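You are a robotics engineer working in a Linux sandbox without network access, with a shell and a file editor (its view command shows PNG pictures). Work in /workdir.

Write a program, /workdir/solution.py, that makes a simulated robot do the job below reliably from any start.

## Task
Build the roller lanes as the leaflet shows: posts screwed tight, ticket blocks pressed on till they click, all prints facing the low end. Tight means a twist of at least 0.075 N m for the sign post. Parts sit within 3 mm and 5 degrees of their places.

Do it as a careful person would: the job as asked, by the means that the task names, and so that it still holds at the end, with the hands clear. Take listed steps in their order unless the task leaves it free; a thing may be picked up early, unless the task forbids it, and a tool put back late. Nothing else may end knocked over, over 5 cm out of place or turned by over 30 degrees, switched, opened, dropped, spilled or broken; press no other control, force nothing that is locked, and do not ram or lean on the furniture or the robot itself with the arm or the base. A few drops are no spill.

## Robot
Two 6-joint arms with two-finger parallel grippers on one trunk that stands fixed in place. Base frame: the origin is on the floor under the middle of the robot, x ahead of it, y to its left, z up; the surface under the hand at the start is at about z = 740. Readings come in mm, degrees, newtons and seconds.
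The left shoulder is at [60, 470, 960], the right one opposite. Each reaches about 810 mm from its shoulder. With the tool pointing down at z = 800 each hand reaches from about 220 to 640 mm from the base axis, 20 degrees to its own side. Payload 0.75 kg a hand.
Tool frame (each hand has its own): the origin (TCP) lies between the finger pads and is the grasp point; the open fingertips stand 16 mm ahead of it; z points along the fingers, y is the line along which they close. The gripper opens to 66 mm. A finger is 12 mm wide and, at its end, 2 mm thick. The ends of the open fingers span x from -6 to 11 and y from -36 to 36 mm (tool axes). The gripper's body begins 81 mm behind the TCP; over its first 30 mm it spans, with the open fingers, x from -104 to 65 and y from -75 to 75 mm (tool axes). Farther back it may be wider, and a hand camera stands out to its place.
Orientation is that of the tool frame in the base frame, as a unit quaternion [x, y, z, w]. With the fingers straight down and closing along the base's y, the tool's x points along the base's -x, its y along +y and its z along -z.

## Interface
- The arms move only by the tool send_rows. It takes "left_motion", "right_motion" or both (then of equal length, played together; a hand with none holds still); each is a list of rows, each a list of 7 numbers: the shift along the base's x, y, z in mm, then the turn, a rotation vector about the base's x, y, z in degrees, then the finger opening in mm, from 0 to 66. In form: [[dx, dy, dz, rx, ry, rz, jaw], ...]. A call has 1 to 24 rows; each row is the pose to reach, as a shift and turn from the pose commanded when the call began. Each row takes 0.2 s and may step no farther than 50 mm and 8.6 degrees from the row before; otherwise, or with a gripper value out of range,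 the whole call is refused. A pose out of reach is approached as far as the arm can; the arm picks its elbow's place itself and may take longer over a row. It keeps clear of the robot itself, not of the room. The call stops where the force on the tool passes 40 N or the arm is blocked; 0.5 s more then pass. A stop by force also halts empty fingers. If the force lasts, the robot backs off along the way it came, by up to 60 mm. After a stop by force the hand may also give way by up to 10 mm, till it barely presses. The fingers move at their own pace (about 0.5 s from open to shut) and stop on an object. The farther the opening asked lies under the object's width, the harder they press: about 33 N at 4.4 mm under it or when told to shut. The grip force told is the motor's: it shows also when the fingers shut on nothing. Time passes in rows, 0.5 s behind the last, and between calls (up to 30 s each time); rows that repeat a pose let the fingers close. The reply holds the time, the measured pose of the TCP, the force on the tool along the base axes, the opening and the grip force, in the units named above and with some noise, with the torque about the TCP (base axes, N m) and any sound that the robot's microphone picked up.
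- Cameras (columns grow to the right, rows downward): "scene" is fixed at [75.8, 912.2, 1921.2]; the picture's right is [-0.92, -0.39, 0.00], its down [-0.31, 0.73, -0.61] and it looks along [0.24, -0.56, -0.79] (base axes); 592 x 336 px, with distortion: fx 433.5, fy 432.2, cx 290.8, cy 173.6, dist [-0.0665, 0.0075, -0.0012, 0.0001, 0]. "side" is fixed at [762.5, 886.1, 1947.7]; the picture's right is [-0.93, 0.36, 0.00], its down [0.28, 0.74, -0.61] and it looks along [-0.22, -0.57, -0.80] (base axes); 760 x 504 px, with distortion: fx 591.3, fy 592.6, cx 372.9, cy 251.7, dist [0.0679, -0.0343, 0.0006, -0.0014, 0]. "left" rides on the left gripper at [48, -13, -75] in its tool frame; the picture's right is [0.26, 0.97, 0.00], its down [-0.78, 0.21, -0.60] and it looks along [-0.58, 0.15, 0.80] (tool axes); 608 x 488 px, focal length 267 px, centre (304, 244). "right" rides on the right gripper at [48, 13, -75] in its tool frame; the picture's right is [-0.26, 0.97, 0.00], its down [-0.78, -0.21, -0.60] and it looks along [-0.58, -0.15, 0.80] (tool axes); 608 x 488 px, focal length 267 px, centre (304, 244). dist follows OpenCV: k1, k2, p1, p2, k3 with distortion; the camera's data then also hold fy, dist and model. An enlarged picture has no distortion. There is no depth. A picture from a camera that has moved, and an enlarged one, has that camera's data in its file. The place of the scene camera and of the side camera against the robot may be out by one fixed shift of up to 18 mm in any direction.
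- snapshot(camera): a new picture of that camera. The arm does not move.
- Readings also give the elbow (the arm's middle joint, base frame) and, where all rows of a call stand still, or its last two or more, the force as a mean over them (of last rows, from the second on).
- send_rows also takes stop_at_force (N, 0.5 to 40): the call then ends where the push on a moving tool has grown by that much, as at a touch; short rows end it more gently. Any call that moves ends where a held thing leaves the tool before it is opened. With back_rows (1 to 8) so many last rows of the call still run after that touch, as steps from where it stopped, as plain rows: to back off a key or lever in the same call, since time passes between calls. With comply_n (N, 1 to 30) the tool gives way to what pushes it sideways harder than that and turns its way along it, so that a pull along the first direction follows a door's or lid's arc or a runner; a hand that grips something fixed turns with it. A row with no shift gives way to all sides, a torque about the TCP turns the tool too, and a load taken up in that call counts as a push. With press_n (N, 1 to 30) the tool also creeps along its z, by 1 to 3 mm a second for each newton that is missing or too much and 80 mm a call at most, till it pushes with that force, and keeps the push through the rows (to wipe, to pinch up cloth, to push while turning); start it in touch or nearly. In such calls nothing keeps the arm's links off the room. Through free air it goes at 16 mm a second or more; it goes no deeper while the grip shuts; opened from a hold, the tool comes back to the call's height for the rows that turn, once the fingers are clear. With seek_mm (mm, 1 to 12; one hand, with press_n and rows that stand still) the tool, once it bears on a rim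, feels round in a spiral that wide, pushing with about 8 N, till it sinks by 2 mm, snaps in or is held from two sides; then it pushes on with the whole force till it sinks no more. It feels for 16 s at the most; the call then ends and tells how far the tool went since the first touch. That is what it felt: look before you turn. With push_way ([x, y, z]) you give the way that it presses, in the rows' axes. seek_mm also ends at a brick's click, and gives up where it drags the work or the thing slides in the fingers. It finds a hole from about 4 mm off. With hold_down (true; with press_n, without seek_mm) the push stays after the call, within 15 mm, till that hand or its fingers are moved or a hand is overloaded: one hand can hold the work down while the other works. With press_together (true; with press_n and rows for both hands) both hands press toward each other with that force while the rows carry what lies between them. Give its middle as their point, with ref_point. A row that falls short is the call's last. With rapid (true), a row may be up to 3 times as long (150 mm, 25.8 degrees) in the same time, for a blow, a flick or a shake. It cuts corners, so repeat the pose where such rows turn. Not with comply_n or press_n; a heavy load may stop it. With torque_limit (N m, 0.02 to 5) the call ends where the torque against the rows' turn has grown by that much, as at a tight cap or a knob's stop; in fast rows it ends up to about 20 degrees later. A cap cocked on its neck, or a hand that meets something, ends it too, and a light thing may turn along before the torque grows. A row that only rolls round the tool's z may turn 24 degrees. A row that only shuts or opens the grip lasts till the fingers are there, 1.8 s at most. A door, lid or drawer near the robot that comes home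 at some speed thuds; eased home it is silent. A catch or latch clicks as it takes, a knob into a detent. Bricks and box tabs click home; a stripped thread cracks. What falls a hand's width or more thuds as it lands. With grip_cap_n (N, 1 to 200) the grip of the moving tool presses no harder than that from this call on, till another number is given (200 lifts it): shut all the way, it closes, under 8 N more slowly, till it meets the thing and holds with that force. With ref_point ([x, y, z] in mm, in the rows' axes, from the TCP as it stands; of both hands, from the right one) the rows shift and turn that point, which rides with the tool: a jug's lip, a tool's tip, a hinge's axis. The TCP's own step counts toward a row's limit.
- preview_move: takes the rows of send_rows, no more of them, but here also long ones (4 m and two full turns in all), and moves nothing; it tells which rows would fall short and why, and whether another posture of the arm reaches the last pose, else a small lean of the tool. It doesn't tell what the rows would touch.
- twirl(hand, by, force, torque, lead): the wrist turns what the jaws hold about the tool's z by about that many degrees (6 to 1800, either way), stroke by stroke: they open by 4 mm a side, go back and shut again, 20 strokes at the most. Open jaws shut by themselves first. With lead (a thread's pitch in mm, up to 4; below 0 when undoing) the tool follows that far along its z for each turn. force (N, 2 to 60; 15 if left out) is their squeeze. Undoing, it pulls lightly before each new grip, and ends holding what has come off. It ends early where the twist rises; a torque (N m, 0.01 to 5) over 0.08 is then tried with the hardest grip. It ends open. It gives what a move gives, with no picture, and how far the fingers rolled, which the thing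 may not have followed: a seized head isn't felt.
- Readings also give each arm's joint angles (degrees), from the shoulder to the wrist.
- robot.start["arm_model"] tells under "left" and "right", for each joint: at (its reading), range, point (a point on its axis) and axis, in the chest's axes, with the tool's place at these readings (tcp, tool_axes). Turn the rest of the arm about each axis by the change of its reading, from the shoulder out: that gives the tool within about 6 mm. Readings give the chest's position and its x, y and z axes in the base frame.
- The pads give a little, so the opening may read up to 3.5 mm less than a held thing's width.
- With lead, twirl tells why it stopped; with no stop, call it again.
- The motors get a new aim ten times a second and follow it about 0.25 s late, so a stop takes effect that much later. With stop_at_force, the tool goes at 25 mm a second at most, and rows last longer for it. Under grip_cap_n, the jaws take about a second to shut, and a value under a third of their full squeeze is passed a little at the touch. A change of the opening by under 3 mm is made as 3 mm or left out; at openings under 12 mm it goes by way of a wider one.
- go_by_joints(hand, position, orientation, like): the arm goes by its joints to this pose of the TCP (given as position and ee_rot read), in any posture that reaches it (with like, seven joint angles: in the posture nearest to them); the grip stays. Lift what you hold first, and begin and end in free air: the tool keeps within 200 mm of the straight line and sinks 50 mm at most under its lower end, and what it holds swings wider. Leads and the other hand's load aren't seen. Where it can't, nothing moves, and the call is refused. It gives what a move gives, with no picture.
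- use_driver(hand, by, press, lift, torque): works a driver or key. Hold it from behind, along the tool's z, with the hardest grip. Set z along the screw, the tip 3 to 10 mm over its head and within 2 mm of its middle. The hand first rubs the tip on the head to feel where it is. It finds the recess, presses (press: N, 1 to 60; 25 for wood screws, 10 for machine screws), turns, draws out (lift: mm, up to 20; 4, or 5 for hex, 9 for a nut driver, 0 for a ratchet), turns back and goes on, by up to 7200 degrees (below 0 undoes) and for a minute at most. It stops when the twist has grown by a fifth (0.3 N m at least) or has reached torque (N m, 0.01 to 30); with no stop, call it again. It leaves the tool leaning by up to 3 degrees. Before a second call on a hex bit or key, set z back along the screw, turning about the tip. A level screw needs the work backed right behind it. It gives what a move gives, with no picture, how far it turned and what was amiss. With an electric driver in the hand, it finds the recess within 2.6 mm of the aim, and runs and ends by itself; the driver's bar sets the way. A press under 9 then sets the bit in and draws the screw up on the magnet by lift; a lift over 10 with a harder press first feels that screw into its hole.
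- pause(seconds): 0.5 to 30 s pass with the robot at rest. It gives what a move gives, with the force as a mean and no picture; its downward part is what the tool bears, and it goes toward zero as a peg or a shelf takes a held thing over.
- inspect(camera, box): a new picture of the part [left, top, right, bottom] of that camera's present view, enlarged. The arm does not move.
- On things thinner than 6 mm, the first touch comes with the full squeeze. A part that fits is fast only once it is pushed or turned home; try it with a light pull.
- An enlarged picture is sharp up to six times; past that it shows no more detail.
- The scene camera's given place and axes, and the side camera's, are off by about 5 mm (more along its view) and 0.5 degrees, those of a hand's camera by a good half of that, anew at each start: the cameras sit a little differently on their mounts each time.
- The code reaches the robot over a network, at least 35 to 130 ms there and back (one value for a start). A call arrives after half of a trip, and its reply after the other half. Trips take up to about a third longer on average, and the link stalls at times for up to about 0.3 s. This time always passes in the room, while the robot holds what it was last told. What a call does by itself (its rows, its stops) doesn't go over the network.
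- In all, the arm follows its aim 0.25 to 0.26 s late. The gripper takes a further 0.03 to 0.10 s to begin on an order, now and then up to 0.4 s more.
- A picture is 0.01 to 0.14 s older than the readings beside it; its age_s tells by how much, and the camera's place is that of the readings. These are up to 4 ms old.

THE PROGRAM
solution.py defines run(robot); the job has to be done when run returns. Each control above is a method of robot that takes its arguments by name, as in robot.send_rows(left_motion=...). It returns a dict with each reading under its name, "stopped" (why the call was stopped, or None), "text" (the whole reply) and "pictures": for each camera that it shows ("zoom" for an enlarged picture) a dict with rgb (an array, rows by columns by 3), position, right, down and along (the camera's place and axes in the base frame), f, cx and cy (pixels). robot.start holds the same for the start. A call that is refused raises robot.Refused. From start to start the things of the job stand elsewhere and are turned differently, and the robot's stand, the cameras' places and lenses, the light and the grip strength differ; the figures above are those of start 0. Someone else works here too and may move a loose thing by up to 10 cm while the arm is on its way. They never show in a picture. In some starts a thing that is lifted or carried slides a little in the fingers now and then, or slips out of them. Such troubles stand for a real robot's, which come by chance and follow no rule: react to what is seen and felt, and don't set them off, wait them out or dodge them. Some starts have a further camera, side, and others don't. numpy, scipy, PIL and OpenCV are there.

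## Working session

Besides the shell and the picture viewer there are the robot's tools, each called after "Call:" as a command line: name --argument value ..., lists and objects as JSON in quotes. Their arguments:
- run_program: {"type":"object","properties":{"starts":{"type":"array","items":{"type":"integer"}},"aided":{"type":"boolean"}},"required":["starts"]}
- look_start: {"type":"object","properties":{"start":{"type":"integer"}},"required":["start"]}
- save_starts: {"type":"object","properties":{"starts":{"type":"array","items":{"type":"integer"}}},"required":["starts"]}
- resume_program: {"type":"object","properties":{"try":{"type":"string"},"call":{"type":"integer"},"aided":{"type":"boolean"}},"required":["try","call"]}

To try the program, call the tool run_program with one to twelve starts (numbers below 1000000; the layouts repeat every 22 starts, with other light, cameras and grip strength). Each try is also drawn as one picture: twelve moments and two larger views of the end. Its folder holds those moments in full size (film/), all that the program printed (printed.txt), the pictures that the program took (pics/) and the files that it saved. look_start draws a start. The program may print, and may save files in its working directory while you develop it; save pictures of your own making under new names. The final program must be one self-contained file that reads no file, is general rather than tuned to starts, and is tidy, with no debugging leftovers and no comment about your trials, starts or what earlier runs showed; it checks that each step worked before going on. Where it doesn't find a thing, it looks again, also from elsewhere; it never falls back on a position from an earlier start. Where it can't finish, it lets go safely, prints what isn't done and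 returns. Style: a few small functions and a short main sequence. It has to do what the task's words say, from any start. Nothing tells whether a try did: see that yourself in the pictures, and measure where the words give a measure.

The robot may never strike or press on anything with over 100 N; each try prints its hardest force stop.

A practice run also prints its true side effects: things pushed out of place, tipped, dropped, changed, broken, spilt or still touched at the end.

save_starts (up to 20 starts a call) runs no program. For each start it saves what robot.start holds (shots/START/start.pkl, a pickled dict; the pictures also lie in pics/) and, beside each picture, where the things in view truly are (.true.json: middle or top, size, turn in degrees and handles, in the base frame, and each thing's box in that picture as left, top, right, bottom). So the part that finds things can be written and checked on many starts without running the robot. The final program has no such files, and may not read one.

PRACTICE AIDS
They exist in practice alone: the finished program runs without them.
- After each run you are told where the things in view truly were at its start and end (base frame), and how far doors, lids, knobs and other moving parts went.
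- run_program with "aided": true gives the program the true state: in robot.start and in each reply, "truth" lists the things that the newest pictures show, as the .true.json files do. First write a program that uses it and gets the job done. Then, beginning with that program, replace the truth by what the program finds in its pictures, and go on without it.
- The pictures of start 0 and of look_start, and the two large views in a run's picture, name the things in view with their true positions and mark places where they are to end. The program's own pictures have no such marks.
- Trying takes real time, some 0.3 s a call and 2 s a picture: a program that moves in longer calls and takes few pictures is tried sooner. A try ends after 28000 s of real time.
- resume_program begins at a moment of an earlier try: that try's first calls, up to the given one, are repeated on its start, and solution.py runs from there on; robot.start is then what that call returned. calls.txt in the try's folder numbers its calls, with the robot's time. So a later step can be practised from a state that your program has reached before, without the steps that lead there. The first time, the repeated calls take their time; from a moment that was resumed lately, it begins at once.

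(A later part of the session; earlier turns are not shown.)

```bash
cd /workdir; cat src/j_bench.py src/m_main.py
```

```text
# ---------------------------------------------------------------- knowing the table

SEATS = {"holder": {"rail": [flat(x, 0, 0) for x in (0, 50, 100)], "post": [flat(x, 40, 0) for x in (160, 215)],
                    "stop": [flat(185, y, -12) for y in (-35, -85)]},
         "deck": {"post": [flat(x, STUD_LINE, 0) for x in LANES], "rail": [flat(x, 0, 0) for x in RAIL_LINES],
                  "roller": [flat(x, *axle) for axle in AXLES for x in LANES],
                  "yellow block": [flat(LANES[0], PIN_LINE, 0)], "orange block": [flat(LANES[1], PIN_LINE, 0)],
                  "stop": [flat(x, STOP_LINE, 6) for x in LANES], "header": [flat(0, STUD_LINE, 100)]}}
COUNTS = {"deck": 1, "mat": 1, "holder": 1, "yellow block": 1, "orange block": 1, "header": 1, "roller": 8,
          "rail": 3, "post": 2, "stop": 2}
SURVEY = [(270, 430, 0), (420, 430, 0), (500, 420, 22), (480, 150, 22), (410, 160, 0), (270, 150, 0)]
HEADINGS = (0, 0, 20, -20, 10)


class Bench:
    """The two arms and all that is known of the table."""

    def __init__(self, robot):
        self.robot, self.arms = robot, [Arm(robot, "left"), Arm(robot, "right")]
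        self.things, self.lost, self.ground, self.table, self.troubles = [], {}, TABLE, None, 0

    def other(self, arm):
        return self.arms[arm is self.arms[0]]

    def nearer(self, thing):
        return min(self.arms, key=lambda arm: length(arm.shoulder - thing.middle))

    def all(self, name):
        return [thing for thing in self.things if thing.kind.name == name]

    def one(self, name):
        for thing in self.all(name):
            return thing
        raise Trouble("the %s is not to be seen" % name)

    def seats(self, fixture):
        """A fixture's seats in the leaflet's order, the far ones of a step first: kind, seat and what is in it."""
        for name, seats in SEATS[fixture.kind.name].items():
            parts = [thing for thing in self.all(name) if thing.fixture is fixture]
            for seat in sorted(seats, key=lambda seat: -(fixture.place @ seat)[0, 3]):
                there = (part for part in parts if abs(part.local - seat)[:3, 3].max() < 1)
                yield KINDS[name], seat, next(there, None)

    def by_deck(self, thing):
        return DECK.distance(carry(inverse(self.one("deck").place), [thing.middle]))[0] < 40

    def forget(self, thing):
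        self.things.remove(thing)
        self.lost[thing.kind.name] = thing.middle

    def held(self, arm):
        return next((thing for thing in self.things if thing.fixture is arm), None)

    def lying(self, *without):
        return [thing for thing in self.things if thing not in without and thing.fixture not in (*self.arms, *without)]

    def loose(self):
        return [thing for thing in self.things if thing.kind.entry and not thing.fixture]

    def relief(self, *without):
        return Relief(self.lying(*without), self.ground)

    def hiders(self, near, *without):
        return [(thing.shape, thing.place) for thing in self.lying(*without) if length(thing.middle - near) < 200]

    def whole(self, fixture, *without):
        """A fixture's shape with all that sits in it."""
        return sum((thing.shape.at(thing.local) for thing in self.things
                    if thing.fixture is fixture and thing not in without), fixture.shape)

    def bulk(self, arm):
        """Points on a hand and on what it holds, in the tool frame."""
        loads = [carry(thing.local, thing.shape.cloud[::2]) for thing in self.things if thing.fixture is arm]
        return np.vstack([fingers(round(arm.width)).cloud[::3], PALM_POINTS, *loads])

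    def go(self, arm, goal):
        other = self.other(arm)
        aloft = [(thing.shape, thing.place) for thing in self.things if thing.fixture is other]
        aloft.append((hand(round(other.width)), other.tool))
        travel(arm, goal, Relief(self.lying(), self.ground, aloft), self.bulk(arm))

    def park(self, arm):
        if length(arm.miss(arm.home)) > 30:
            self.go(arm, arm.home)


def snap(arm, part=None):
    reply = arm.robot.inspect(camera=arm.side, box=list(part)) if part else arm.robot.snapshot(camera=arm.side)
    return View(arm, reply["pictures"]["zoom" if part else arm.side])


def level(where, z):
    return flat(*where[:2, 3], z, yaw_of(where))


def viewpoint(arm, target, heading, lean, toward, distance):
    """A tool pose whose camera sees a target over the finger tips."""
    tool = pointing((0, 0, 0), heading, lean, toward)
    return shifted(tool, target - tool[:3, :3] @ (arm.lens[:3, 3] + distance * unit([-0.32, 0.08 * arm.sign, 1])))


def tour(bench, poses):
    """Pictures from some poses for each arm, while the other one keeps away."""
    views = []
    for arm in bench.arms:
        bench.park(bench.other(arm))
        for tool in poses(arm):
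            bench.go(arm, tool)
            views.append(snap(arm).behind(bench.held(arm)))
    return views


def overview(bench):
    """Pictures of the whole table, from other headings when a trouble persists."""
    heading = HEADINGS[bench.troubles]
    return tour(bench, lambda arm: [raised(arm, pointing((x, arm.sign * y, 1090), heading, lean), 0)
                                    for x, y, lean in SURVEY])


def table_in(views):
    """The cells that show wood, and those of the whole table top."""
    wood = mosaic(views, ["wood"], TABLE) > 0.5
    return wood, filled(np.argwhere(patches(wood, 14, 16000))[:, ::-1])


def round_about(arm, deck):
    """Ten unlike poses from which an arm's camera sees the deck."""
    draws = np.random.default_rng(2).uniform((-50, -50, -200, 0, -110, 230), (50, 50, 70, 35, 20, 400), (1500, 6))
    tools = (viewpoint(arm, deck[:3, 3] + (x, y, 0), arm.sign * heading, lean, arm.sign * toward, distance)
             for x, y, heading, lean, toward, distance in draws)
    tools = (tool for tool in tools if tool[2, 3] > 930 and tool[0, 3] < 600 and arm.spare(tool) > 8)
    return sorted(itertools.islice(tools, 10), key=lambda tool: arm.joints(tool)[5])


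def look_round(bench, point):
    spot = flat(*point[:2], DECK_TOP)
    return tour(bench, lambda arm: [raised(arm, tool, 70) for tool in round_about(arm, spot)[::2]])


def aligned(view, shape, place):
    """The same view without the arm's error, which a shape in a known pose tells."""
    fit = best_fit([view], shape, place, [flat_lattice(9, 9, 2, 3)], (2, 2, 2, 0.6, 0.6, 0.8))
    view.read = view.arm.joints(place @ inverse(fit.place) @ view.tool) - view.arm.offsets
    return view


def learn_arms(bench, views):
    """Calibrates both arms on the deck, which some first views show."""
    outline = carry(KINDS["deck"].rests[0], DECK.cloud)
    deck = level(best_cover(mosaic(views, KINDS["deck"].colours, DECK_TOP) * table_in(views)[1], outline)[1], DECK_TOP)
    views, free = tour(bench, lambda arm: round_about(arm, deck)), (20, 20, 20, 5, 5, 5)
    for steps in (flat_lattice(48, 29, 8, 5), flat_lattice(12, 9, 2, 3)):
        fits = [best_fit([view], DECK, deck, [steps], free, reaches=(16, 10, 6, 4, 3, 2, 2)) for view in views]
        turned = [Fit([view], DECK, fit.place @ flat(0, 0, 0, 180), free, (4, 3, 2)) for view, fit in zip(views, fits)]
        say("  flip", sum(fit.count for fit in fits), sum(fit.count for fit in turned), np.array([fit.share for fit in fits]))
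        if sum(fit.count for fit in turned) > sum(fit.count for fit in fits):
            fits, deck = turned, deck @ flat(0, 0, 0, 180)
        sights = [sight_of(view, fit) for view, fit in zip(views, fits) if fit.share > 0.6]
        if min(sum(view.arm is arm for view, _, _ in sights) for arm in bench.arms) < 3:
            raise Trouble("the deck is not to be seen")
        deck = calibrate(bench.arms, sights, deck)


def take_stock(bench, views):
    """Finds the fixtures, the loose parts and, as rising ground, whatever else stands on the table.

    It gives the finds that are in doubt.
    """
    wood, bench.table = table_in(views)
    free, ground, doubtful = bench.table, heights([]), []
    bench.things = [thing for thing in bench.things if thing.fixture or thing.kind.name in ("deck", "holder")]
    for name, count in COUNTS.items():
        kind, known = KINDS[name], bench.all(name)
        if name == "yellow block":
            strange = patches(free * ~wood * (grown(ground, 10) == TABLE), 60, 20000)
            bench.ground = TABLE + 2 * CELL * cv2.distanceTransform(strange, cv2.DIST_L2, 3)
            free = bench.table * (1 - grown(strange, 6))
        if name in ("deck", "holder"):
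            find_fixture(bench, views, kind, free * (ground == TABLE))
        elif count > len(known):
            taken = heights([thing for thing in bench.lying() if thing.kind.name != "mat"]) > TABLE
            hiders = [(thing.shape, thing.place) for thing in bench.lying()]
            for score, place in locate(views, kind, kind.shape, count - len(known), free * ~taken, ground, hiders):
                thing = Thing(kind, place)
                unsure = score < SURE or (name in bench.lost and bench.by_deck(thing))
                (doubtful if unsure and kind.entry else bench.things).append(thing)
        if name in ("deck", "mat", "holder"):
            ground = heights(bench.all(name), ground)
    return doubtful


def find_fixture(bench, views, kind, free):
    if not bench.all(kind.name):
        bench.things.append(Thing(kind, np.eye(4)))
        if kind.name == "holder":
            bench.things += [Thing(part, seat, bench.things[-1]) for part, seat, _ in bench.seats(bench.things[-1])]
    fixture = bench.one(kind.name)
    places = locate(views, kind, bench.whole(fixture), 1, free, heights([]), ())
    if not places:
        raise Trouble("the %s is not to be seen" % kind.name)
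    fixture.local = level(places[0][1], DECK_TOP if kind.name == "deck" else HOLDER_TOP)


def find_stray(bench, views, kind, doubtful, near):
    """Looks for a missing part among doubtful finds, in the empty seats and on top of the things near by."""
    things, free = bench.lying(), bench.table * (grown(bench.ground, 30) == TABLE) * near
    hiders = [(thing.shape, thing.place) for thing in things]
    homes = [Thing(kind, seat, fixture) for fixture in map(bench.one, SEATS)
             for part, seat, there in bench.seats(fixture) if part is kind and not there]
    homes += [thing for thing in doubtful if thing.kind is kind and thing not in things]
    found = [make_out(views, kind, [thing.place], hiders) for thing in homes]
    for _ in range(2):
        if guesses := hunt(views, kind, things, free):
            found.append(make_out(views, kind, guesses, hiders))
            things.append(Thing(kind, found[-1][1]))
    score, place = max(found, key=lambda find: find[0], default=(0, np.eye(4)))
    say("  stray", kind.name, "%.2f" % score, carry(place, kind.middle), np.array([score for score, _ in found]))
    show(sorted(views, key=lambda view: len(view.samples(kind.shape, place, hiders)[0]))[-2:], [(kind.shape, place)], hiders)
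    if score > LIKELY - 0.04 * max(bench.troubles - 1, 0):
        seated = (home for home in homes if kind.sits(place, home.place))
        bench.things.append(next(seated, Thing(kind, place, stray=True)))


def find_missing(bench, views, doubtful):
    """Looks for missing parts from all sides: first round where they were last seen, then everywhere."""
    for name, count in COUNTS.items():
        if KINDS[name].entry and count > len(bench.all(name)):
            lost = bench.lost.get(name) if bench.troubles < 3 else None
            more = look_round(bench, bench.one("deck").middle if lost is None else lost)
            near = lost is None or length((GRID - lost)[..., :2]) < 220
            for _ in range(count - len(bench.all(name))):
                find_stray(bench, views + more, KINDS[name], doubtful, near)


def wider_view(bench, view, shape, place):
    """A picture from a pose near by that shows more of a shape; the hand comes back after it."""
    arm, here, trial = view.arm, view.tool, copy(view)

    def worth(tool):
        trial.read = arm.joints(tool) - arm.offsets
        shown = min(len(trial.samples(shape, place)[0]), 450)
        return shown - length((tool - here)[:3, 3]) / 2 - 4 * length(turn_of(tool @ inverse(here)))

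    tools = [shifted(here, step[:3] + 80 * UP) @ pose(by=step[3] * Y)
             for step in lattice((80, 80, 25, 20), (3, 3, 2, 3))]
    relief, bulk = bench.relief(), bench.bulk(arm)
    tools = [tool for tool in tools if arm.spare(tool) > 3 and relief.room(carry(tool, bulk)) > 25]
    bench.go(arm, max(tools, key=worth, default=here))
    view = snap(arm).behind(bench.held(arm))
    bench.go(arm, here)
    return view


def sight_fixture(bench, view, fixture):
    """A fixture's pose as a hand's camera shows it, which cancels the arm's own error there."""
    shape, views = bench.whole(fixture), [view.behind(bench.held(view.arm))]
    if len(views[0].samples(shape, fixture.place)[0]) < 220:
        views.insert(0, wider_view(bench, views[0], shape, fixture.place))
    lattices = flat_lattice(9, 9, 2, 3), flat_lattice(21, 17, 7, 9)
    fit = best_fit(views, shape, fixture.place, lattices, (2, 2, 2, 0.6, 0.6, 0.8))
    say("  fixture", fixture.kind.name, len(views), "%.2f" % fit.share, fit.count, step_of(inverse(fixture.place) @ fit.place))
    show(views, [(shape, fit.place)])
    if fit.share < 0.4:
        raise Trouble("the %s is not where it was" % fixture.kind.name)
    if len(views) > 1:
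        fit = Fit(views[1:], shape, fit.place, (1, 1, 1, 0.05, 0.05, 0.05))
    fixture.local = level(fit.place, fixture.local[2, 3])
    return fit.place


def sight_part(views, thing, hiders, spread=(4, 4, 2.5, 1.5, 1.5, 4)):
    """The pose of a loose part, or of one in the other hand."""
    guess = flat(*thing.middle, yaw_of(thing.place))
    shape = thing.shape.at(inverse(guess) @ thing.place)
    fit = best_fit(views, shape, guess, [flat_lattice(10, 11, 8, 5)], spread, hiders, (8, 5, 3, 2, 2))
    say("  part", thing.kind.name, "%.2f" % fit.share, fit.count, step_of(inverse(guess) @ fit.place))
    show(views, [(shape, fit.place)], hiders)
    if fit.share < 0.5:
        raise Trouble("the %s is not where it was" % thing.kind.name)
    return fit.place @ inverse(guess) @ thing.place


def side_view(bench, thing):
    """A picture of a held part from the other hand, and the pose of the hand that showed it; both hands come back."""
    arm, other, here = thing.fixture, bench.other(thing.fixture), thing.fixture.tool
    bench.park(other)
    other.grip(66)
    bench.go(arm, pointing((370, 30 * arm.sign, 1000), 0))
    bench.go(other, viewpoint(other, thing.middle, 80 * arm.sign, 50, 80 * arm.sign, 260))
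    view, there = snap(other), arm.tool
    bench.park(other)
    bench.go(arm, here)
    return view, there


def fit_held(views, shape, tool, hiders=()):
    """The fingers centre a part, but it can slide along the pads and swing; the less so, the likelier."""
    spread = 3, 0.6, 3, 0.8, 4, 0.8
    starts = scan(views[-1], shape, tool, lattice((1.5, 2, 3, 2, 0, 0), (3, 11, 5, 7, 1, 1)), hiders, 3)
    fits = [Fit(views, shape, start, spread, (5, 3, 2, 2), hiders) for start in starts]
    fits.append(best_fit(views, shape, tool, [lattice((10, 0, 8, 0, 14, 0), (17, 1, 9, 1, 23, 1))], spread, hiders))
    fit = max(fits, key=lambda fit: fit.count * fit.share / max(length((fit.place - tool)[:3, 3]) + 22, 25))
    return challenge(views, shape, fit, lattice((18, 0, 16, 0, 42, 0), (25, 1, 23, 1, 43, 1)), spread, hiders)


def sight_held(bench, views, thing):
    """Finds where a part really sits in the fingers; in doubt the other hand has a look as well."""
    if views[0].width < 1.2:
        raise Trouble("the %s has slipped out" % thing.kind.name)
    thing.local = stepped(np.eye(4), step_of(thing.local @ thing.grip) * [1, 0, 1, 0, 1, 0]) @ inverse(thing.grip)
    shape, tool = thing.shape.at(thing.local), views[0].tool
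    fit = side = fit_held(views, shape, tool)
    say("  held", thing.kind.name, "%.2f" % fit.share, fit.count, step_of(inverse(tool) @ fit.place))
    show(views, [(shape, fit.place)])
    if fit.share < DOUBTFUL:
        view, there = side_view(bench, thing)
        side = fit_held([view], shape, there, [(hand(round(views[0].width)), there)])
        say("  side", thing.kind.name, "%.2f" % side.share, side.count, step_of(inverse(there) @ side.place))
        show([view], [(shape, side.place)], [(hand(round(views[0].width)), there)])
        if side.share > 0.6:
            steps = lattice((4, 0, 4, 0, 0, 0), (9, 1, 9, 1, 1, 1))
            fit = best_fit(views, shape, tool @ inverse(there) @ side.place, [steps], (2, 0.6, 2, 0.8, 1, 0.8))
            say("  both", thing.kind.name, "%.2f" % fit.share, fit.count, step_of(inverse(tool) @ fit.place))
    if max(fit.share, side.share - 0.2) < 0.4:
        raise Trouble("the %s can't be made out in the hand" % thing.kind.name)
    thing.local = inverse(tool) @ fit.place @ thing.local


def examine(bench, thing):
    """Reads from close by which way round a printed part lies."""
    kind, relief, looks = thing.kind, bench.relief(), []
    pairs, scores = list(zip(kind.marks[::2], kind.marks[1::2])), 0
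    for arm, heading, lean, toward in itertools.product(bench.arms, range(0, 360, 30), (0, 20, 40), range(0, 360, 45)):
        tool = viewpoint(arm, thing.middle, heading, lean, toward, 230)
        square = min(max(facing(tool @ arm.lens, thing.place, mark) for mark in pair) for pair in pairs)
        if square > 0.35 and arm.spare(tool) > 6 and relief.admits(tool, 66, 25):
            looks.append((min(square, 0.65) - strain(arm, tool) / 20, arm, tool))
    for _, arm, tool in sorted(looks, key=lambda look: -look[0])[:40:min(len(looks) // 4 + 1, 10)]:
        bench.park(bench.other(arm))
        arm.grip(66)
        bench.go(arm, tool)
        pixel = carry(inverse(arm.lens) @ inverse(arm.tool), thing.middle)[:2] * 267 / 220 + (304, 244)
        half = 30 + 1.2 * length(kind.shape.cloud - kind.middle).max()
        view = snap(arm, np.clip([pixel - half, pixel + half], 0, (608, 488)).astype(int).ravel().tolist())
        place = sight_part([view], thing, bench.hiders(thing.middle, thing))
        pivot = np.mean([mark[0] for mark in kind.marks[:2]], 0)
        twins = [place @ about(pivot, by) for by in (0 * Z, 180 * Z, 180 * X, 180 * Y)[:2 * len(pairs)]]
        scores += np.array([marks_agree(view, kind, twin) for twin in twins])
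        say("  marks", np.array(scores))
        if max(scores) > max(len(pairs) - 0.5, sorted(scores)[-2] + 1):
            thing.local, thing.examined = twins[np.argmax(scores)], True
            return
    raise Trouble("the print of the %s can't be made out" % kind.name)


# ---------------------------------------------------------------- the job

ATTEMPTS = 16


def stand_back(bench):
    """Frees both hands from whatever they were doing; only a part from the holder that is needed next stays held."""
    for arm in sorted(bench.arms, key=lambda arm: bool(bench.held(arm))):
        with suppress(Trouble):
            arm.mishaps.append(arm.tool)
            arm.relax()
            if bench.held(arm) and arm.width < 1.2:
                bench.forget(bench.held(arm))
            if bench.held(arm):
                arm.line(raised(arm, arm.tool, 40), pace=6)
            elif length(arm.miss(arm.home)) > 30:
                arm.grip(min(arm.width + 12, 66) if arm.jaw == 0 else arm.jaw)
                withdraw(arm)
    for arm in bench.arms:
        thing = bench.held(arm)
        needed = thing and thing.kind.name in SEATS["holder"] and thing.kind is undone(bench)[0][0]
        if thing and not (needed and bench.troubles < 2):
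            get_rid_of(bench, thing)
        bench.park(arm)
        arm.grip(0 if bench.held(arm) else 66)


def look_over(bench):
    """Finds out anew where everything is; the first time the arms are calibrated as well."""
    if bench.things:
        stand_back(bench)
    else:
        for arm in bench.arms:
            snap(arm)
            arm.swing(arm.home)
    views = overview(bench)
    for arm in bench.arms:
        balance(arm, views)
    if not bench.things:
        learn_arms(bench, views)
    find_missing(bench, views, take_stock(bench, views))
    checkpoint(bench, "stock")


def undone(bench):
    """The steps of the leaflet that are still open: the kind of part, its seat and the part if it is in there."""
    return [(kind, seat, part) for kind, seat, part in bench.seats(bench.one("deck"))
            if not part or (kind.name in FASTENINGS and not part.fast)]


def check_unit(bench):
    """Looks at the unit from all sides; a loose part that isn't true in its seat counts as lost."""
    deck = bench.one("deck")
    views = [aligned(view, bench.whole(deck), deck.place) for view in look_round(bench, deck.middle)]
    parts = [part for _, _, part in bench.seats(deck) if part and not part.fast]
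    for part in parts:
        hiders = [(bench.whole(deck, part), deck.place)]
        fit = Fit(views, part.shape, part.place, (3, 3, 3, 4, 4, 4), (8, 5, 3, 2, 2), hiders)
        say("  check", part.kind.name, "%.2f" % fit.share, fit.count, step_of(inverse(part.place) @ fit.place))
        if fit.share < 0.55 or not part.kind.sits(fit.place, part.place):
            bench.forget(part)
    show(views[::4], [(bench.whole(deck), deck.place)])
    if names := [part.kind.name for part in parts if part not in bench.things]:
        raise Trouble("the %s doesn't sit well" % names[0])


def build(bench):
    if undone(bench) and not any(map(bench.held, bench.arms)):
        make_room(bench, undone(bench)[0][0])
        checkpoint(bench, "deck")
    while steps := undone(bench):
        kind, seat, part = steps[0]
        if part:
            FASTENINGS[kind.name](bench, part)
        else:
            install(bench, kind, seat)
        if part and not part.fast:
            raise Trouble("the %s isn't fast" % kind.name)
        if kind.shape in (STOP, HEADER):
            check_unit(bench)
        bench.troubles = 0
        checkpoint(bench, kind.name)
    for arm in bench.arms:
        bench.park(arm)


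def give_up(bench):
    """Lays down what is held, takes the hands away and tells what is left to do."""
    with suppress(Exception):
        stand_back(bench)
    steps = undone(bench) if bench.all("deck") else []
    words = [("fasten " if part else "set ") + kind.name for kind, _, part in steps]
    print("Not done:", ", ".join(words) or ("taking the hands away" if bench.all("deck") else "the whole job"))


def run(robot):
    bench = Bench(robot)
    for _ in range(ATTEMPTS):
        try:
            look_over(bench)
            return build(bench)
        except Exception as trouble:
            print("Trouble:", trouble)
            bench.troubles += 1
        if bench.troubles == len(HEADINGS):
            break
    give_up(bench)
```

```bash
cd /workdir; cat src/k_skills.py
```

```text
# ---------------------------------------------------------------- handling

BETWEEN = (152, 70, 456, 314)
ASIDES = (0, 0), (0, 0), (1.4, 0), (-1.4, 0), (2.6, 0), (-2.6, 0), (0.7, 2), (-0.7, -2)


def withdraw(arm):
    arm.line(backed(arm.tool, 20), pace=6)
    arm.line(raised(arm, arm.tool, 50))


def close_on(arm, tool, opening, width, name, askance=0):
    """Moves in along the fingers and shuts them on something of a known width."""
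    arm.grip(opening)
    arm.line(backed(tool, 16), pace=15)
    arm.approach(backed(tool, 12), within=0.8, tries=4, way=tool[:3, 2])
    arm.advance(backed(tool, 12), tool, 5)
    say("  at grip", arm.miss(tool))
    if length(arm.miss(tool)) > 7:
        raise Trouble("something is in the way to the %s" % name)
    with suppress(Trouble):
        arm.grip(0)
    state(arm, "  shut")
    if not max(width - 4, 1.2) < arm.width < width + (2.5 + askance / 3) * (name != "roller"):
        raise Trouble("the fingers missed the %s" % name)


def pick(bench, thing, grip):
    """Looks at a part, takes it and lifts it. A grip from aslant goes down till a finger touches the table."""
    arm, kind, relief, holder = grip.arm, thing.kind, bench.relief(), thing.fixture
    hovers = (raised(arm, backed(askew(kind, thing.place, grip.k, grip.nudge), 55), up) for up in range(0, 200, 15))
    bench.park(bench.other(arm))
    arm.grip(66)
    bench.go(arm, next(tool for tool in hovers if relief.admits(tool, 66, 8)))
    if holder:
        place = sight_fixture(bench, snap(arm), holder) @ thing.local
    else:
        place = thing.local = sight_part([snap(arm)], thing, bench.hiders(thing.middle, thing))
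    tool = askew(kind, place, grip.k, grip.nudge)
    room = bench.relief(thing).room(carry(tool, fingers(grip.opening).cloud), 0)
    sink = np.clip(room + 1, 0, 3) if grip.nudge[1] and room < 6 else 0
    bench.forget(thing)
    close_on(arm, shifted(tool, -sink * UP), grip.opening, kind.widths[grip.k], kind.name, length(grip.nudge))
    bench.things.append(thing)
    thing.fixture, thing.grip, thing.stray = arm, kind.grips[grip.k], False
    thing.local = inverse(thing.grip) if grip.nudge.any() else inverse(arm.tool) @ place
    arm.line(raised(arm, arm.tool, 24), pace=4)
    state(arm, "  lifted")
    arm.line(raised(arm, arm.tool, 40))
    if grip.nudge.any():
        sight_held(bench, [snap(arm)], thing)


def hand_over(bench, thing, offer, k, taker):
    giver, kind = thing.fixture, thing.kind
    bench.park(taker)
    bench.go(giver, offer)
    sight_held(bench, [snap(giver)], thing)
    taker.grip(66)
    bench.go(taker, backed(thing.place @ kind.grips[k], 55))
    place = sight_part([snap(taker)], thing, [(hand(round(giver.width)), giver.tool)], (4, 4, 4, 1.5, 1.5, 1.5))
    close_on(taker, place @ kind.grips[k], kind.opening(k), kind.widths[k], kind.name)
    thing.local, thing.fixture, thing.grip = inverse(taker.tool) @ place, taker, kind.grips[k]
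    giver.grip(min(giver.width + 16, 66))
    giver.line(backed(giver.tool, 60), pace=10)
    state(taker, "  has it")
    bench.park(giver)


def best_place(arm, thing, places, relief):
    """Of some places for a held part, the one that suits the hand best, and its cost."""
    tools = places @ inverse(thing.local)
    costs, opening = strain(arm, tools, thing.kind.entry + 15), min(round(arm.width) + 6, 66)
    for margin, least, toll in ((2, 0.5, 0), (0, -1.5, 2)):
        for n, in cheapest(costs, DEAR + 2):
            if relief.admits(tools[n], opening, least, margin):
                return places[n], costs[n] + toll
    return None, np.inf


def lower(arm, tool, point, height, push=0, play=np.inf):
    """Comes in line over a pose and goes down in stages till the hand is held up; gives the height that is left."""
    arm.line(shifted(tool, (height + 9) * UP))
    arm.approach(shifted(tool, height * UP), point)
    say("  over", arm.miss(shifted(tool, height * UP), point), turn_of(tool @ inverse(arm.tool)))
    if length(arm.miss(tool, point)[:2]) > play:
        return height
    stages = np.linspace(height, -3, int(height / 7) + 2)
    for above, below in zip(stages, stages[1:]):
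        arm.advance(shifted(tool, above * UP), shifted(tool, below * UP), 3)
        say("    stage %.1f" % below, arm.miss(shifted(tool, below * UP), point), arm.force)
        if -arm.miss(tool, point)[2] > below + (4 if arm.force[2] > 5 else 9):
            break
    if push:
        arm.press(-push * UP, point)
    state(arm, "  lowered %s" % arm.miss(tool, point))
    return -arm.miss(tool, point)[2]


def press_till_click(arm, tool, point, most):
    """Presses down harder and harder till there is a click, as long as the hand keeps near its pose."""
    with suppress(Trouble):
        for force in range(9, most + 1, 3):
            if not arm.snapped and length(arm.miss(tool, point)) < 4.5:
                arm.press(-force * UP, point)
                state(arm, "  press %d %s" % (force, arm.miss(tool, point)))


def stands_beside(arm, post, place):
    """Whether a held post has come down beside its stud."""
    fit = fit_held([snap(arm, BETWEEN), snap(arm)], post.shape.at(post.local), arm.tool)
    say("  foot %.2f" % fit.share, (fit.place @ post.local - place)[:3, 3])
    return fit.share > DOUBTFUL and length((fit.place @ post.local - place)[:2, 3]) > 7.5


def insert(bench, thing, seat, aside):
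    """Carries a held part over its seat on the deck, lowers it and lets go; gives whether it went in."""
    arm, kind, deck, relief = thing.fixture, thing.kind, bench.one("deck"), bench.relief()
    bench.go(arm, raised(arm, deck.place @ seat @ inverse(thing.local), kind.entry + 25))
    views = [snap(arm, BETWEEN), snap(arm)]
    sight_held(bench, views, thing)
    place = sight_fixture(bench, views[1], deck) @ pose((*aside, 0)) @ seat
    if best_place(arm, thing, place[None], relief)[0] is None:
        return False
    tool, arm.snapped = place @ inverse(thing.local), False
    left = lower(arm, tool, thing.local[:3, 3], kind.entry + 6, kind.push, 3.3)
    if not (-7 < left < kind.home or arm.snapped) or kind.shape is POST and stands_beside(arm, thing, place):
        show([snap(arm)], [])
        arm.relax()
        arm.line(shifted(tool, (kind.entry + 12) * UP), pace=5)
        return False
    if kind.shape is BLOCK:
        press_till_click(arm, tool, thing.local[:3, 3], 18)
    thing.local, thing.fixture = seat, deck
    let_go(arm, relief)
    thing.fast = arm.snapped
    check_seat(bench, arm, thing)
    return True


def check_seat(bench, arm, thing):
    view = snap(arm)
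    seat = sight_fixture(bench, view, thing.fixture) @ thing.local
    hiders = [(bench.whole(thing.fixture, thing), seat @ inverse(thing.local))]
    fit = Fit([view], thing.shape, seat, (1, 1, 4, 2, 2, 2), (8, 5, 3, 2, 2), hiders)
    say("  seat", thing.kind.name, "%.2f" % fit.share, fit.count, step_of(inverse(seat) @ fit.place))
    show([view], [(thing.shape, fit.place)], hiders)
    off = abs(step_of(inverse(seat) @ fit.place))
    if fit.share > 0.7 and off[5] > 4 and not thing.fast:
        take_off(bench, thing, fit.place)
    if (fit.share < 0.45 or (off > (2.5, 2.5, 8.5, 4.5, 4.5, 4.5)).any()) and not thing.fast:
        bench.forget(thing)
        raise Trouble("the %s doesn't sit well" % thing.kind.name)


def take_off(bench, thing, place):
    """Takes a part off the deck that has gone on badly, for a fresh start."""
    thing.local, thing.fixture, thing.stray = place, None, True
    move_aside(bench, thing)
    raise Trouble("the %s went on badly" % thing.kind.name)


def let_go(arm, relief):
    openings = [min(round(arm.width) + play, 66) for play in (14, 11, 8)]
    arm.relax()
    arm.grip(next((opening for opening in openings if relief.admits(arm.tool, opening, -1)), openings[-1]))
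    withdraw(arm)


def free_spots(bench, thing, arm, avoid=0):
    """Flat poses on the table, near an arm, that leave a part well away from all else."""
    near_deck = grown(heights(bench.all("deck")), 50) > TABLE
    taken = (heights(bench.lying(thing), bench.ground) > TABLE) | (bench.table == 0) | (avoid > 0) | near_deck
    room = CELL * cv2.distanceTransform(np.uint8(~taken), cv2.DIST_L2, 5)
    spots = GRID[::10, ::10][room[::10, ::10] > length(thing.shape.cloud - thing.kind.middle).max() + 20]
    costs = abs(length((spots - arm.shoulder)[:, :2]) - 400) + length((spots - thing.middle)[:, :2]) / 4
    places = [flat(*spot[:2], TABLE, yaw) for spot in spots[np.argsort(costs)[:12]] for yaw in range(0, 360, 45)]
    return np.reshape(places, (-1, 4, 4))


def lay_down(bench, thing, place):
    arm, relief = thing.fixture, bench.relief()
    bench.go(arm, raised(arm, place @ inverse(thing.local), 35))
    with suppress(Trouble):
        sight_held(bench, [snap(arm)], thing)
    lower(arm, place @ inverse(thing.local), thing.local[:3, 3], 8)
    thing.local, thing.fixture = shifted(place, (thing.place - place)[:3, 3] * [1, 1, 0]), None
    let_go(arm, relief)


def get_rid_of(bench, thing):
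    """Lays a held part on the table in any way that the grip allows, or lets go of it as low as the hand gets."""
    spots = free_spots(bench, thing, thing.fixture)[:, None, None]
    for rests, height in itertools.product((thing.kind.rests, [np.eye(4)]), (0, 3, 6, 12, 24, 36, 48)):
        places = (spots @ np.array(rests)[:, None] @ thing.kind.same).reshape(-1, 4, 4)
        place, _ = best_place(thing.fixture, thing, pose(height * UP) @ places, bench.relief())
        if place is not None:
            return lay_down(bench, thing, place)
    raise Trouble("no room to lay the %s down" % thing.kind.name)


def shove(bench, thing):
    """Pushes a part that can't be taken toward the open, with the shut finger tips; gives whether there was a way."""
    relief, around = bench.relief(), bench.relief(thing)
    inland = 1 - grown(1 - bench.table, 40)
    ways = ((arm, tool, tip, push) for start, push in shoves(thing, around.tops[0])
            if under(inland, thing.middle + push) for arm, tool, tip in pokes(bench.arms, start, push))
    for arm, tool, tip, push in ways:
        if relief.admits(tool, 0) and all(around.admits(shifted(tool, share * push), 0) for share in (0.3, 0.6, 1)):
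            say("shove", arm.side, carry(tool, tip), push)
            bench.park(bench.other(arm))
            arm.grip(0)
            bench.go(arm, raised(arm, tool, 45))
            bench.forget(thing)
            if lower(arm, shifted(tool, 3 * UP), tip, 18) < 3:
                arm.advance(tool, shifted(tool, push), 4)
                state(arm, "  shoved %s" % arm.miss(shifted(tool, push)))
            arm.relax()
            withdraw(arm)
            return True
    return False


def in_the_way(bench, thing):
    """The loose part that lies most in the way of the nearer hand."""
    front = thing.middle + 60 * unit((bench.nearer(thing).shoulder - thing.middle) * [1, 1, 0])
    gaps = {other: length(carry(other.place, other.shape.cloud) - front).min() for other in bench.loose()}
    return min((other for other in gaps if other is not thing and gaps[other] < 150), key=gaps.get, default=None)


def move_aside(bench, thing, ways=None, avoid=0, others=2):
    """Takes a part and lays it down elsewhere, if need be after some others; gives whether that could be done.

    It comes to lie in one of some ways, or else as it lies now.
    """
    rest = inverse(flat(*thing.middle[:2], carry(thing.place, thing.shape.cloud)[:, 2].min())) @ thing.place
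    spots = np.vstack([free_spots(bench, thing, arm, avoid) for arm in bench.arms])
    places = np.vstack([spots @ way for way in ways or (thing.kind.rests if thing.stray else [rest])])
    sets = [Sets(arm, thing.kind, places, bench.relief(thing)) for arm in bench.arms]
    _, grip = choose(bench, [thing], sets)
    if grip:
        pick(bench, thing, grip)
        lay_down(bench, thing, ready(bench, thing, sets))
        return True
    other = others and in_the_way(bench, thing)
    return other and move_aside(bench, other, None, avoid, 0) and move_aside(bench, thing, ways, avoid, others - 1)


def choose(bench, things, sets):
    """The part that is easiest to bring to a place and its first grip, if there is one."""
    ways, best = [sets], (2 * DEAR, things[0], None)
    for _ in range(2):
        ways.append([Relay(arm, onward) for arm, onward in zip(bench.arms, ways[-1][::-1])])
    for nudged, hops, enough in ((0, 0, 1.2), (0, 1, 3.5), (1, 0, 4), (1, 1, 6), (0, 2, 9), (1, 2, 12)):
        for thing, onward in itertools.product(things, ways[hops]):
            if best[0] > enough:
                cost, grip = plan(Takes(onward.arm, thing, bench.relief(thing), nudged), onward, best[0])
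                best = (cost, thing, grip) if grip else best
    if best[2]: say("plan", best[1].kind.name, best[1].middle, "%.1f" % best[0], best[2].arm.side, best[2].nudge, step_of(best[1].kind.grips[best[2].k]))
    return best[1:]


def ready(bench, thing, sets):
    """Passes a held part between the hands till one can set it down well; gives the place for that."""
    for passes in range(4):
        arm = thing.fixture
        place, cost = best_place(arm, thing, sets[0].places, sets[0].relief)
        own, other = sets[::arm.sign]
        ways = (meeting(arm, thing.local, arm.width, onward) for onward in (other, Relay(other.arm, own)))
        way = next((way for way in ways if way[0] + 2 < cost), None) if cost > 3.5 and passes < 3 else None
        if not way:
            break
        say("hand over", cost, way[0], step_of(way[1]), step_of(thing.kind.grips[way[2]]))
        hand_over(bench, thing, *way[1:], other.arm)
    if place is None:
        get_rid_of(bench, thing)
        raise Trouble("the %s can't be set down in this grip" % thing.kind.name)
    say("insert", arm.side, "%.1f" % cost)
    return place


def install(bench, kind, seat):
    """Brings a part of a kind into a seat on the deck, by way of the other hand if need be."""
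    deck = bench.one("deck")
    base = inverse(deck.place)
    things = [thing for thing in bench.all(kind.name) if thing.fixture is not deck]
    if not things:
        raise Trouble("no %s is to be found" % kind.name)
    strays = [thing for thing in things if thing.stray]
    strays = sorted(strays, key=lambda stray: length(carry(base, stray.middle) - seat[:3, 3]))[:1]
    sets = [Sets(arm, kind, deck.place @ seat @ kind.same, bench.relief(*strays)) for arm in bench.arms]
    thing = next((thing for thing in things if thing.fixture in bench.arms), None)
    if not thing:
        for unread in (thing for thing in things if not thing.examined):
            examine(bench, unread)
        thing, grip = choose(bench, strays or things, sets)
        if not grip and strays and len(things) > 1 and not bench.by_deck(thing):
            bench.forget(thing)
            return install(bench, kind, seat)
        if not grip:
            moved = move_aside(bench, thing, kind.rests[:1]) or shove(bench, thing)
            raise Trouble("the %s lay badly" % kind.name if moved else "the %s is out of reach" % kind.name)
        pick(bench, thing, grip)
    for aside in ASIDES:
        if insert(bench, thing, base @ ready(bench, thing, sets), aside):
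            return
    raise Trouble("the %s doesn't go in" % kind.name)
```

```bash
cd /workdir; ls runs/049_start20/pics | grep png | tail -70 | tr '\n' ' '; echo; grep -n -v send_rows runs/049_start20/calls.txt | tail -62 | awk '{printf "%s %s %s; ", $1,$2,$4}'; cat tools/ss.py
```

```text
489_left.png 491_left.png 548_left.png 551_left.png 558_right.png 571_zoom.png 572_right.png 574_right.png 594_right.png 600_left.png 614_zoom.png 615_left.png 617_left.png 636_left.png 643_right.png 654_right.png 657_left.png 670_zoom.png 671_left.png 674_left.png 692_left.png 695_left.png 713_left.png 716_left.png 718_left.png 720_left.png 722_left.png 724_left.png 727_right.png 729_right.png 731_right.png 733_right.png 735_right.png 737_right.png 740_left.png 751_zoom.png 752_left.png 754_left.png 768_left.png 772_left.png 782_zoom.png 783_left.png 785_left.png 806_left.png 810_left.png 820_zoom.png 821_left.png 836_left.png 840_left.png 852_zoom.png 853_left.png 871_left.png 875_left.png 889_zoom.png 890_left.png 905_left.png 909_left.png 918_zoom.png 919_left.png 932_left.png 935_left.png 946_zoom.png 947_left.png 959_left.png 963_left.png 974_zoom.png 975_left.png 990_left.png 994_zoom.png 998_left.png 
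1031:1031 1971.7 snapshot; 1033:1033 1973.6 snapshot; 1035:1035 1976.5 snapshot; 1037:1037 1978.2 snapshot; 1039:1039 1981.0 snapshot; 1042:1042 2009.7 snapshot; 1044:1044 2013.2 snapshot; 1046:1046 2015.7 snapshot; 1048:1048 2019.5 snapshot; 1050:1050 2021.8 snapshot; 1055:1055 2035.0 snapshot; 1057:1057 2038.3 snapshot; 1059:1059 2040.2 snapshot; 1061:1061 2042.3 snapshot; 1063:1063 2045.5 snapshot; 1068:1068 2087.6 inspect; 1075:1075 2107.9 snapshot; 1077:1077 2111.3 snapshot; 1079:1079 2113.2 snapshot; 1081:1081 2116.1 snapshot; 1083:1083 2117.9 snapshot; 1085:1085 2120.6 snapshot; 1088:1088 2125.4 snapshot; 1090:1090 2128.9 snapshot; 1092:1092 2130.9 snapshot; 1094:1094 2134.0 snapshot; 1096:1096 2135.8 snapshot; 1098:1098 2138.7 snapshot; 1102:1102 2171.9 snapshot; 1104:1104 2175.4 snapshot; 1106:1106 2177.1 snapshot; 1108:1108 2180.4 snapshot; 1110:1110 2183.1 snapshot; 1114:1114 2192.7 snapshot; 1116:1116 2195.0 snapshot; 1118:1118 2198.6 snapshot; 1120:1120 2200.7 snapshot; 1122:1122 2202.9 snapshot; 1126:1126 2244.3 inspect; 1134:1134 2257.6 snapshot; 1136:1136 2261.0 snapshot; 1138:1138 2262.7 snapshot; 1140:1140 2265.6 snapshot; 1142:1142 2267.4 snapshot; 1144:1144 2270.3 snapshot; 1147:1147 2275.2 snapshot; 1149:1149 2278.6 snapshot; 1151:1151 2280.5 snapshot; 1153:1153 2283.6 snapshot; 1155:1155 2285.2 snapshot; 1157:1157 2287.9 snapshot; 1161:1161 2319.5 snapshot; 1163:1163 2323.0 snapshot; 1165:1165 2324.7 snapshot; 1167:1167 2327.9 snapshot; 1169:1169 2330.6 snapshot; 1173:1173 2340.3 snapshot; 1175:1175 2342.6 snapshot; 1177:1177 2346.0 snapshot; 1179:1179 2348.1 snapshot; 1181:1181 2350.4 snapshot; 1185:1185 2392.0 inspect; import sys,glob,cv2,numpy as np
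run=glob.glob('/workdir/runs/%03d_start%s'%(int(sys.argv[1].split(':')[0]),(sys.argv[1].split(':')+['*'])[1]))[0]; H=int(sys.argv[2]); W=1400
ims=[]
for n in sys.argv[3:]:
    for k in (range(int(n.split('-')[0]),int(n.split('-')[1])+1) if '-' in n else [int(n)]):
        im=cv2.imread(run+'/s%03d.jpg'%k)
        if im is None: continue
        im=cv2.resize(im,(im.shape[1]*H//im.shape[0],H),interpolation=cv2.INTER_AREA); cv2.putText(im,str(k),(4,18),0,.6,(0,255,255),2); ims.append(im[:,:W])
rows=[[]]
for im in ims:
    if sum(i.shape[1] for i in rows[-1])+im.shape[1]>W: rows.append([])
    rows[-1].append(im)
rows=[np.hstack(r) for r in rows]; w=max(r.shape[1] for r in rows)
cv2.imwrite('/workdir/tmp/m.jpg',np.vstack([np.pad(r,((0,0),(0,w-r.shape[1]),(0,0))) for r in rows]))
```

```bash
cd /workdir; cat > tools/pp.py <<'E'
import sys,glob,cv2,os,numpy as np
run=glob.glob('/workdir/runs/%03d_start%s'%(int(sys.argv[1].split(':')[0]),(sys.argv[1].split(':')+['*'])[1]))[0]; H=int(sys.argv[2]); W=1500
fs=sorted(glob.glob(run+'/pics/*.png'),key=lambda f:int(os.path.basename(f).split('_')[0]))
if len(sys.argv)==3: print(' '.join(os.path.basename(f)[:-4].replace('_left','l').replace('_right','r').replace('_zoom','z') for f in fs if int(os.path.basename(f).split('_')[0])>=H)); sys.exit()
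ims=[]
for n in sys.argv[3:]:
    a,b=(n.split('-')*2)[:2]
    for f in fs:
        if int(a)<=int(os.path.basename(f).split('_')[0])<=int(b):
            im=cv2.imread(f); im=cv2.resize(im,(im.shape[1]*H//im.shape[0],H),interpolation=cv2.INTER_AREA); cv2.putText(im,os.path.basename(f)[:-4],(4,18),0,.6,(0,255,255),2); ims.append(im[:,:W])
rows=[[]]
for im in ims:
    if sum(i.shape[1] for i in rows[-1])+im.shape[1]>W: rows.append([])
    rows[-1].append(im)
rows=[np.hstack(r) for r in rows]; w=max(r.shape[1] for r in rows)
cv2.imwrite('/workdir/tmp/m.jpg',np.vstack([np.pad(r,((0,0),(0,w-r.shape[1]),(0,0))) for r in rows]))
E
python3 tools/pp.py 49:20 640; python3 tools/pp.py 49:20 290 990-1016
```

```text
643r 654r 657l 670z 671l 674l 692l 695l 713l 716l 718l 720l 722l 724l 727r 729r 731r 733r 735r 737r 740l 751z 752l 754l 768l 772l 782z 783l 785l 806l 810l 820z 821l 836l 840l 852z 853l 871l 875l 889z 890l 905l 909l 918z 919l 932l 935l 946z 947l 959l 963l 974z 975l 990l 994z 998l 1018l 1020l 1022l 1024l 1026l 1028l 1031r 1033r 1035r 1037r 1039r 1041r 1045l 1047l 1049l 1051l 1053l 1058r 1060r 1062r 1064r 1066r 1071z 1078l 1081l 1083l 1085l 1087l 1089l 1092r 1094r 1096r 1098r 1100r 1102r 1105l 1107l 1109l 1111l 1113l 1118r 1120r 1122r 1124r 1126r 1132z 1139l 1141l 1143l 1145l 1147l 1149l 1152r 1154r 1156r 1158r 1160r 1162r 1166l 1168l 1170l 1172l 1174l 1179r 1181r 1183r 1185r 1187r 1191z 1199l 1201l 1203l 1205l 1207l 1209l 1212r 1214r 1216r 1218r 1220r 1222r 1227l 1229l 1231l 1233l 1235l 1239r 1241r 1243r 1245r 1247r 1251z
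```

View /workdir/tmp/m.jpg

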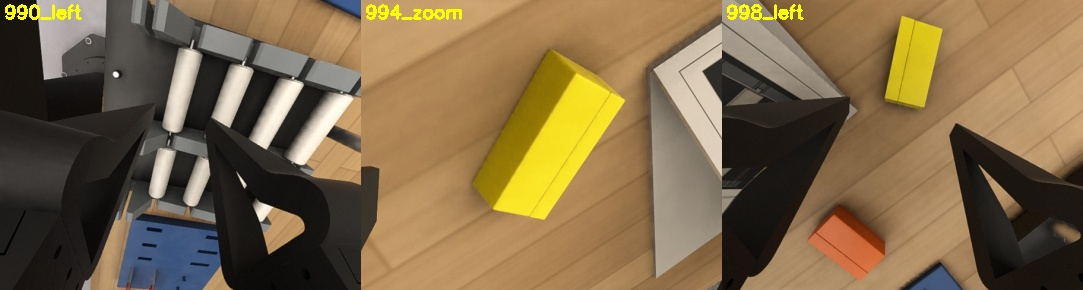

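```bash
cd /workdir; python3 tools/pp.py 49:20 300 1024-1028 1045-1071 1132 1191 1251
```

```text
(no output)
```

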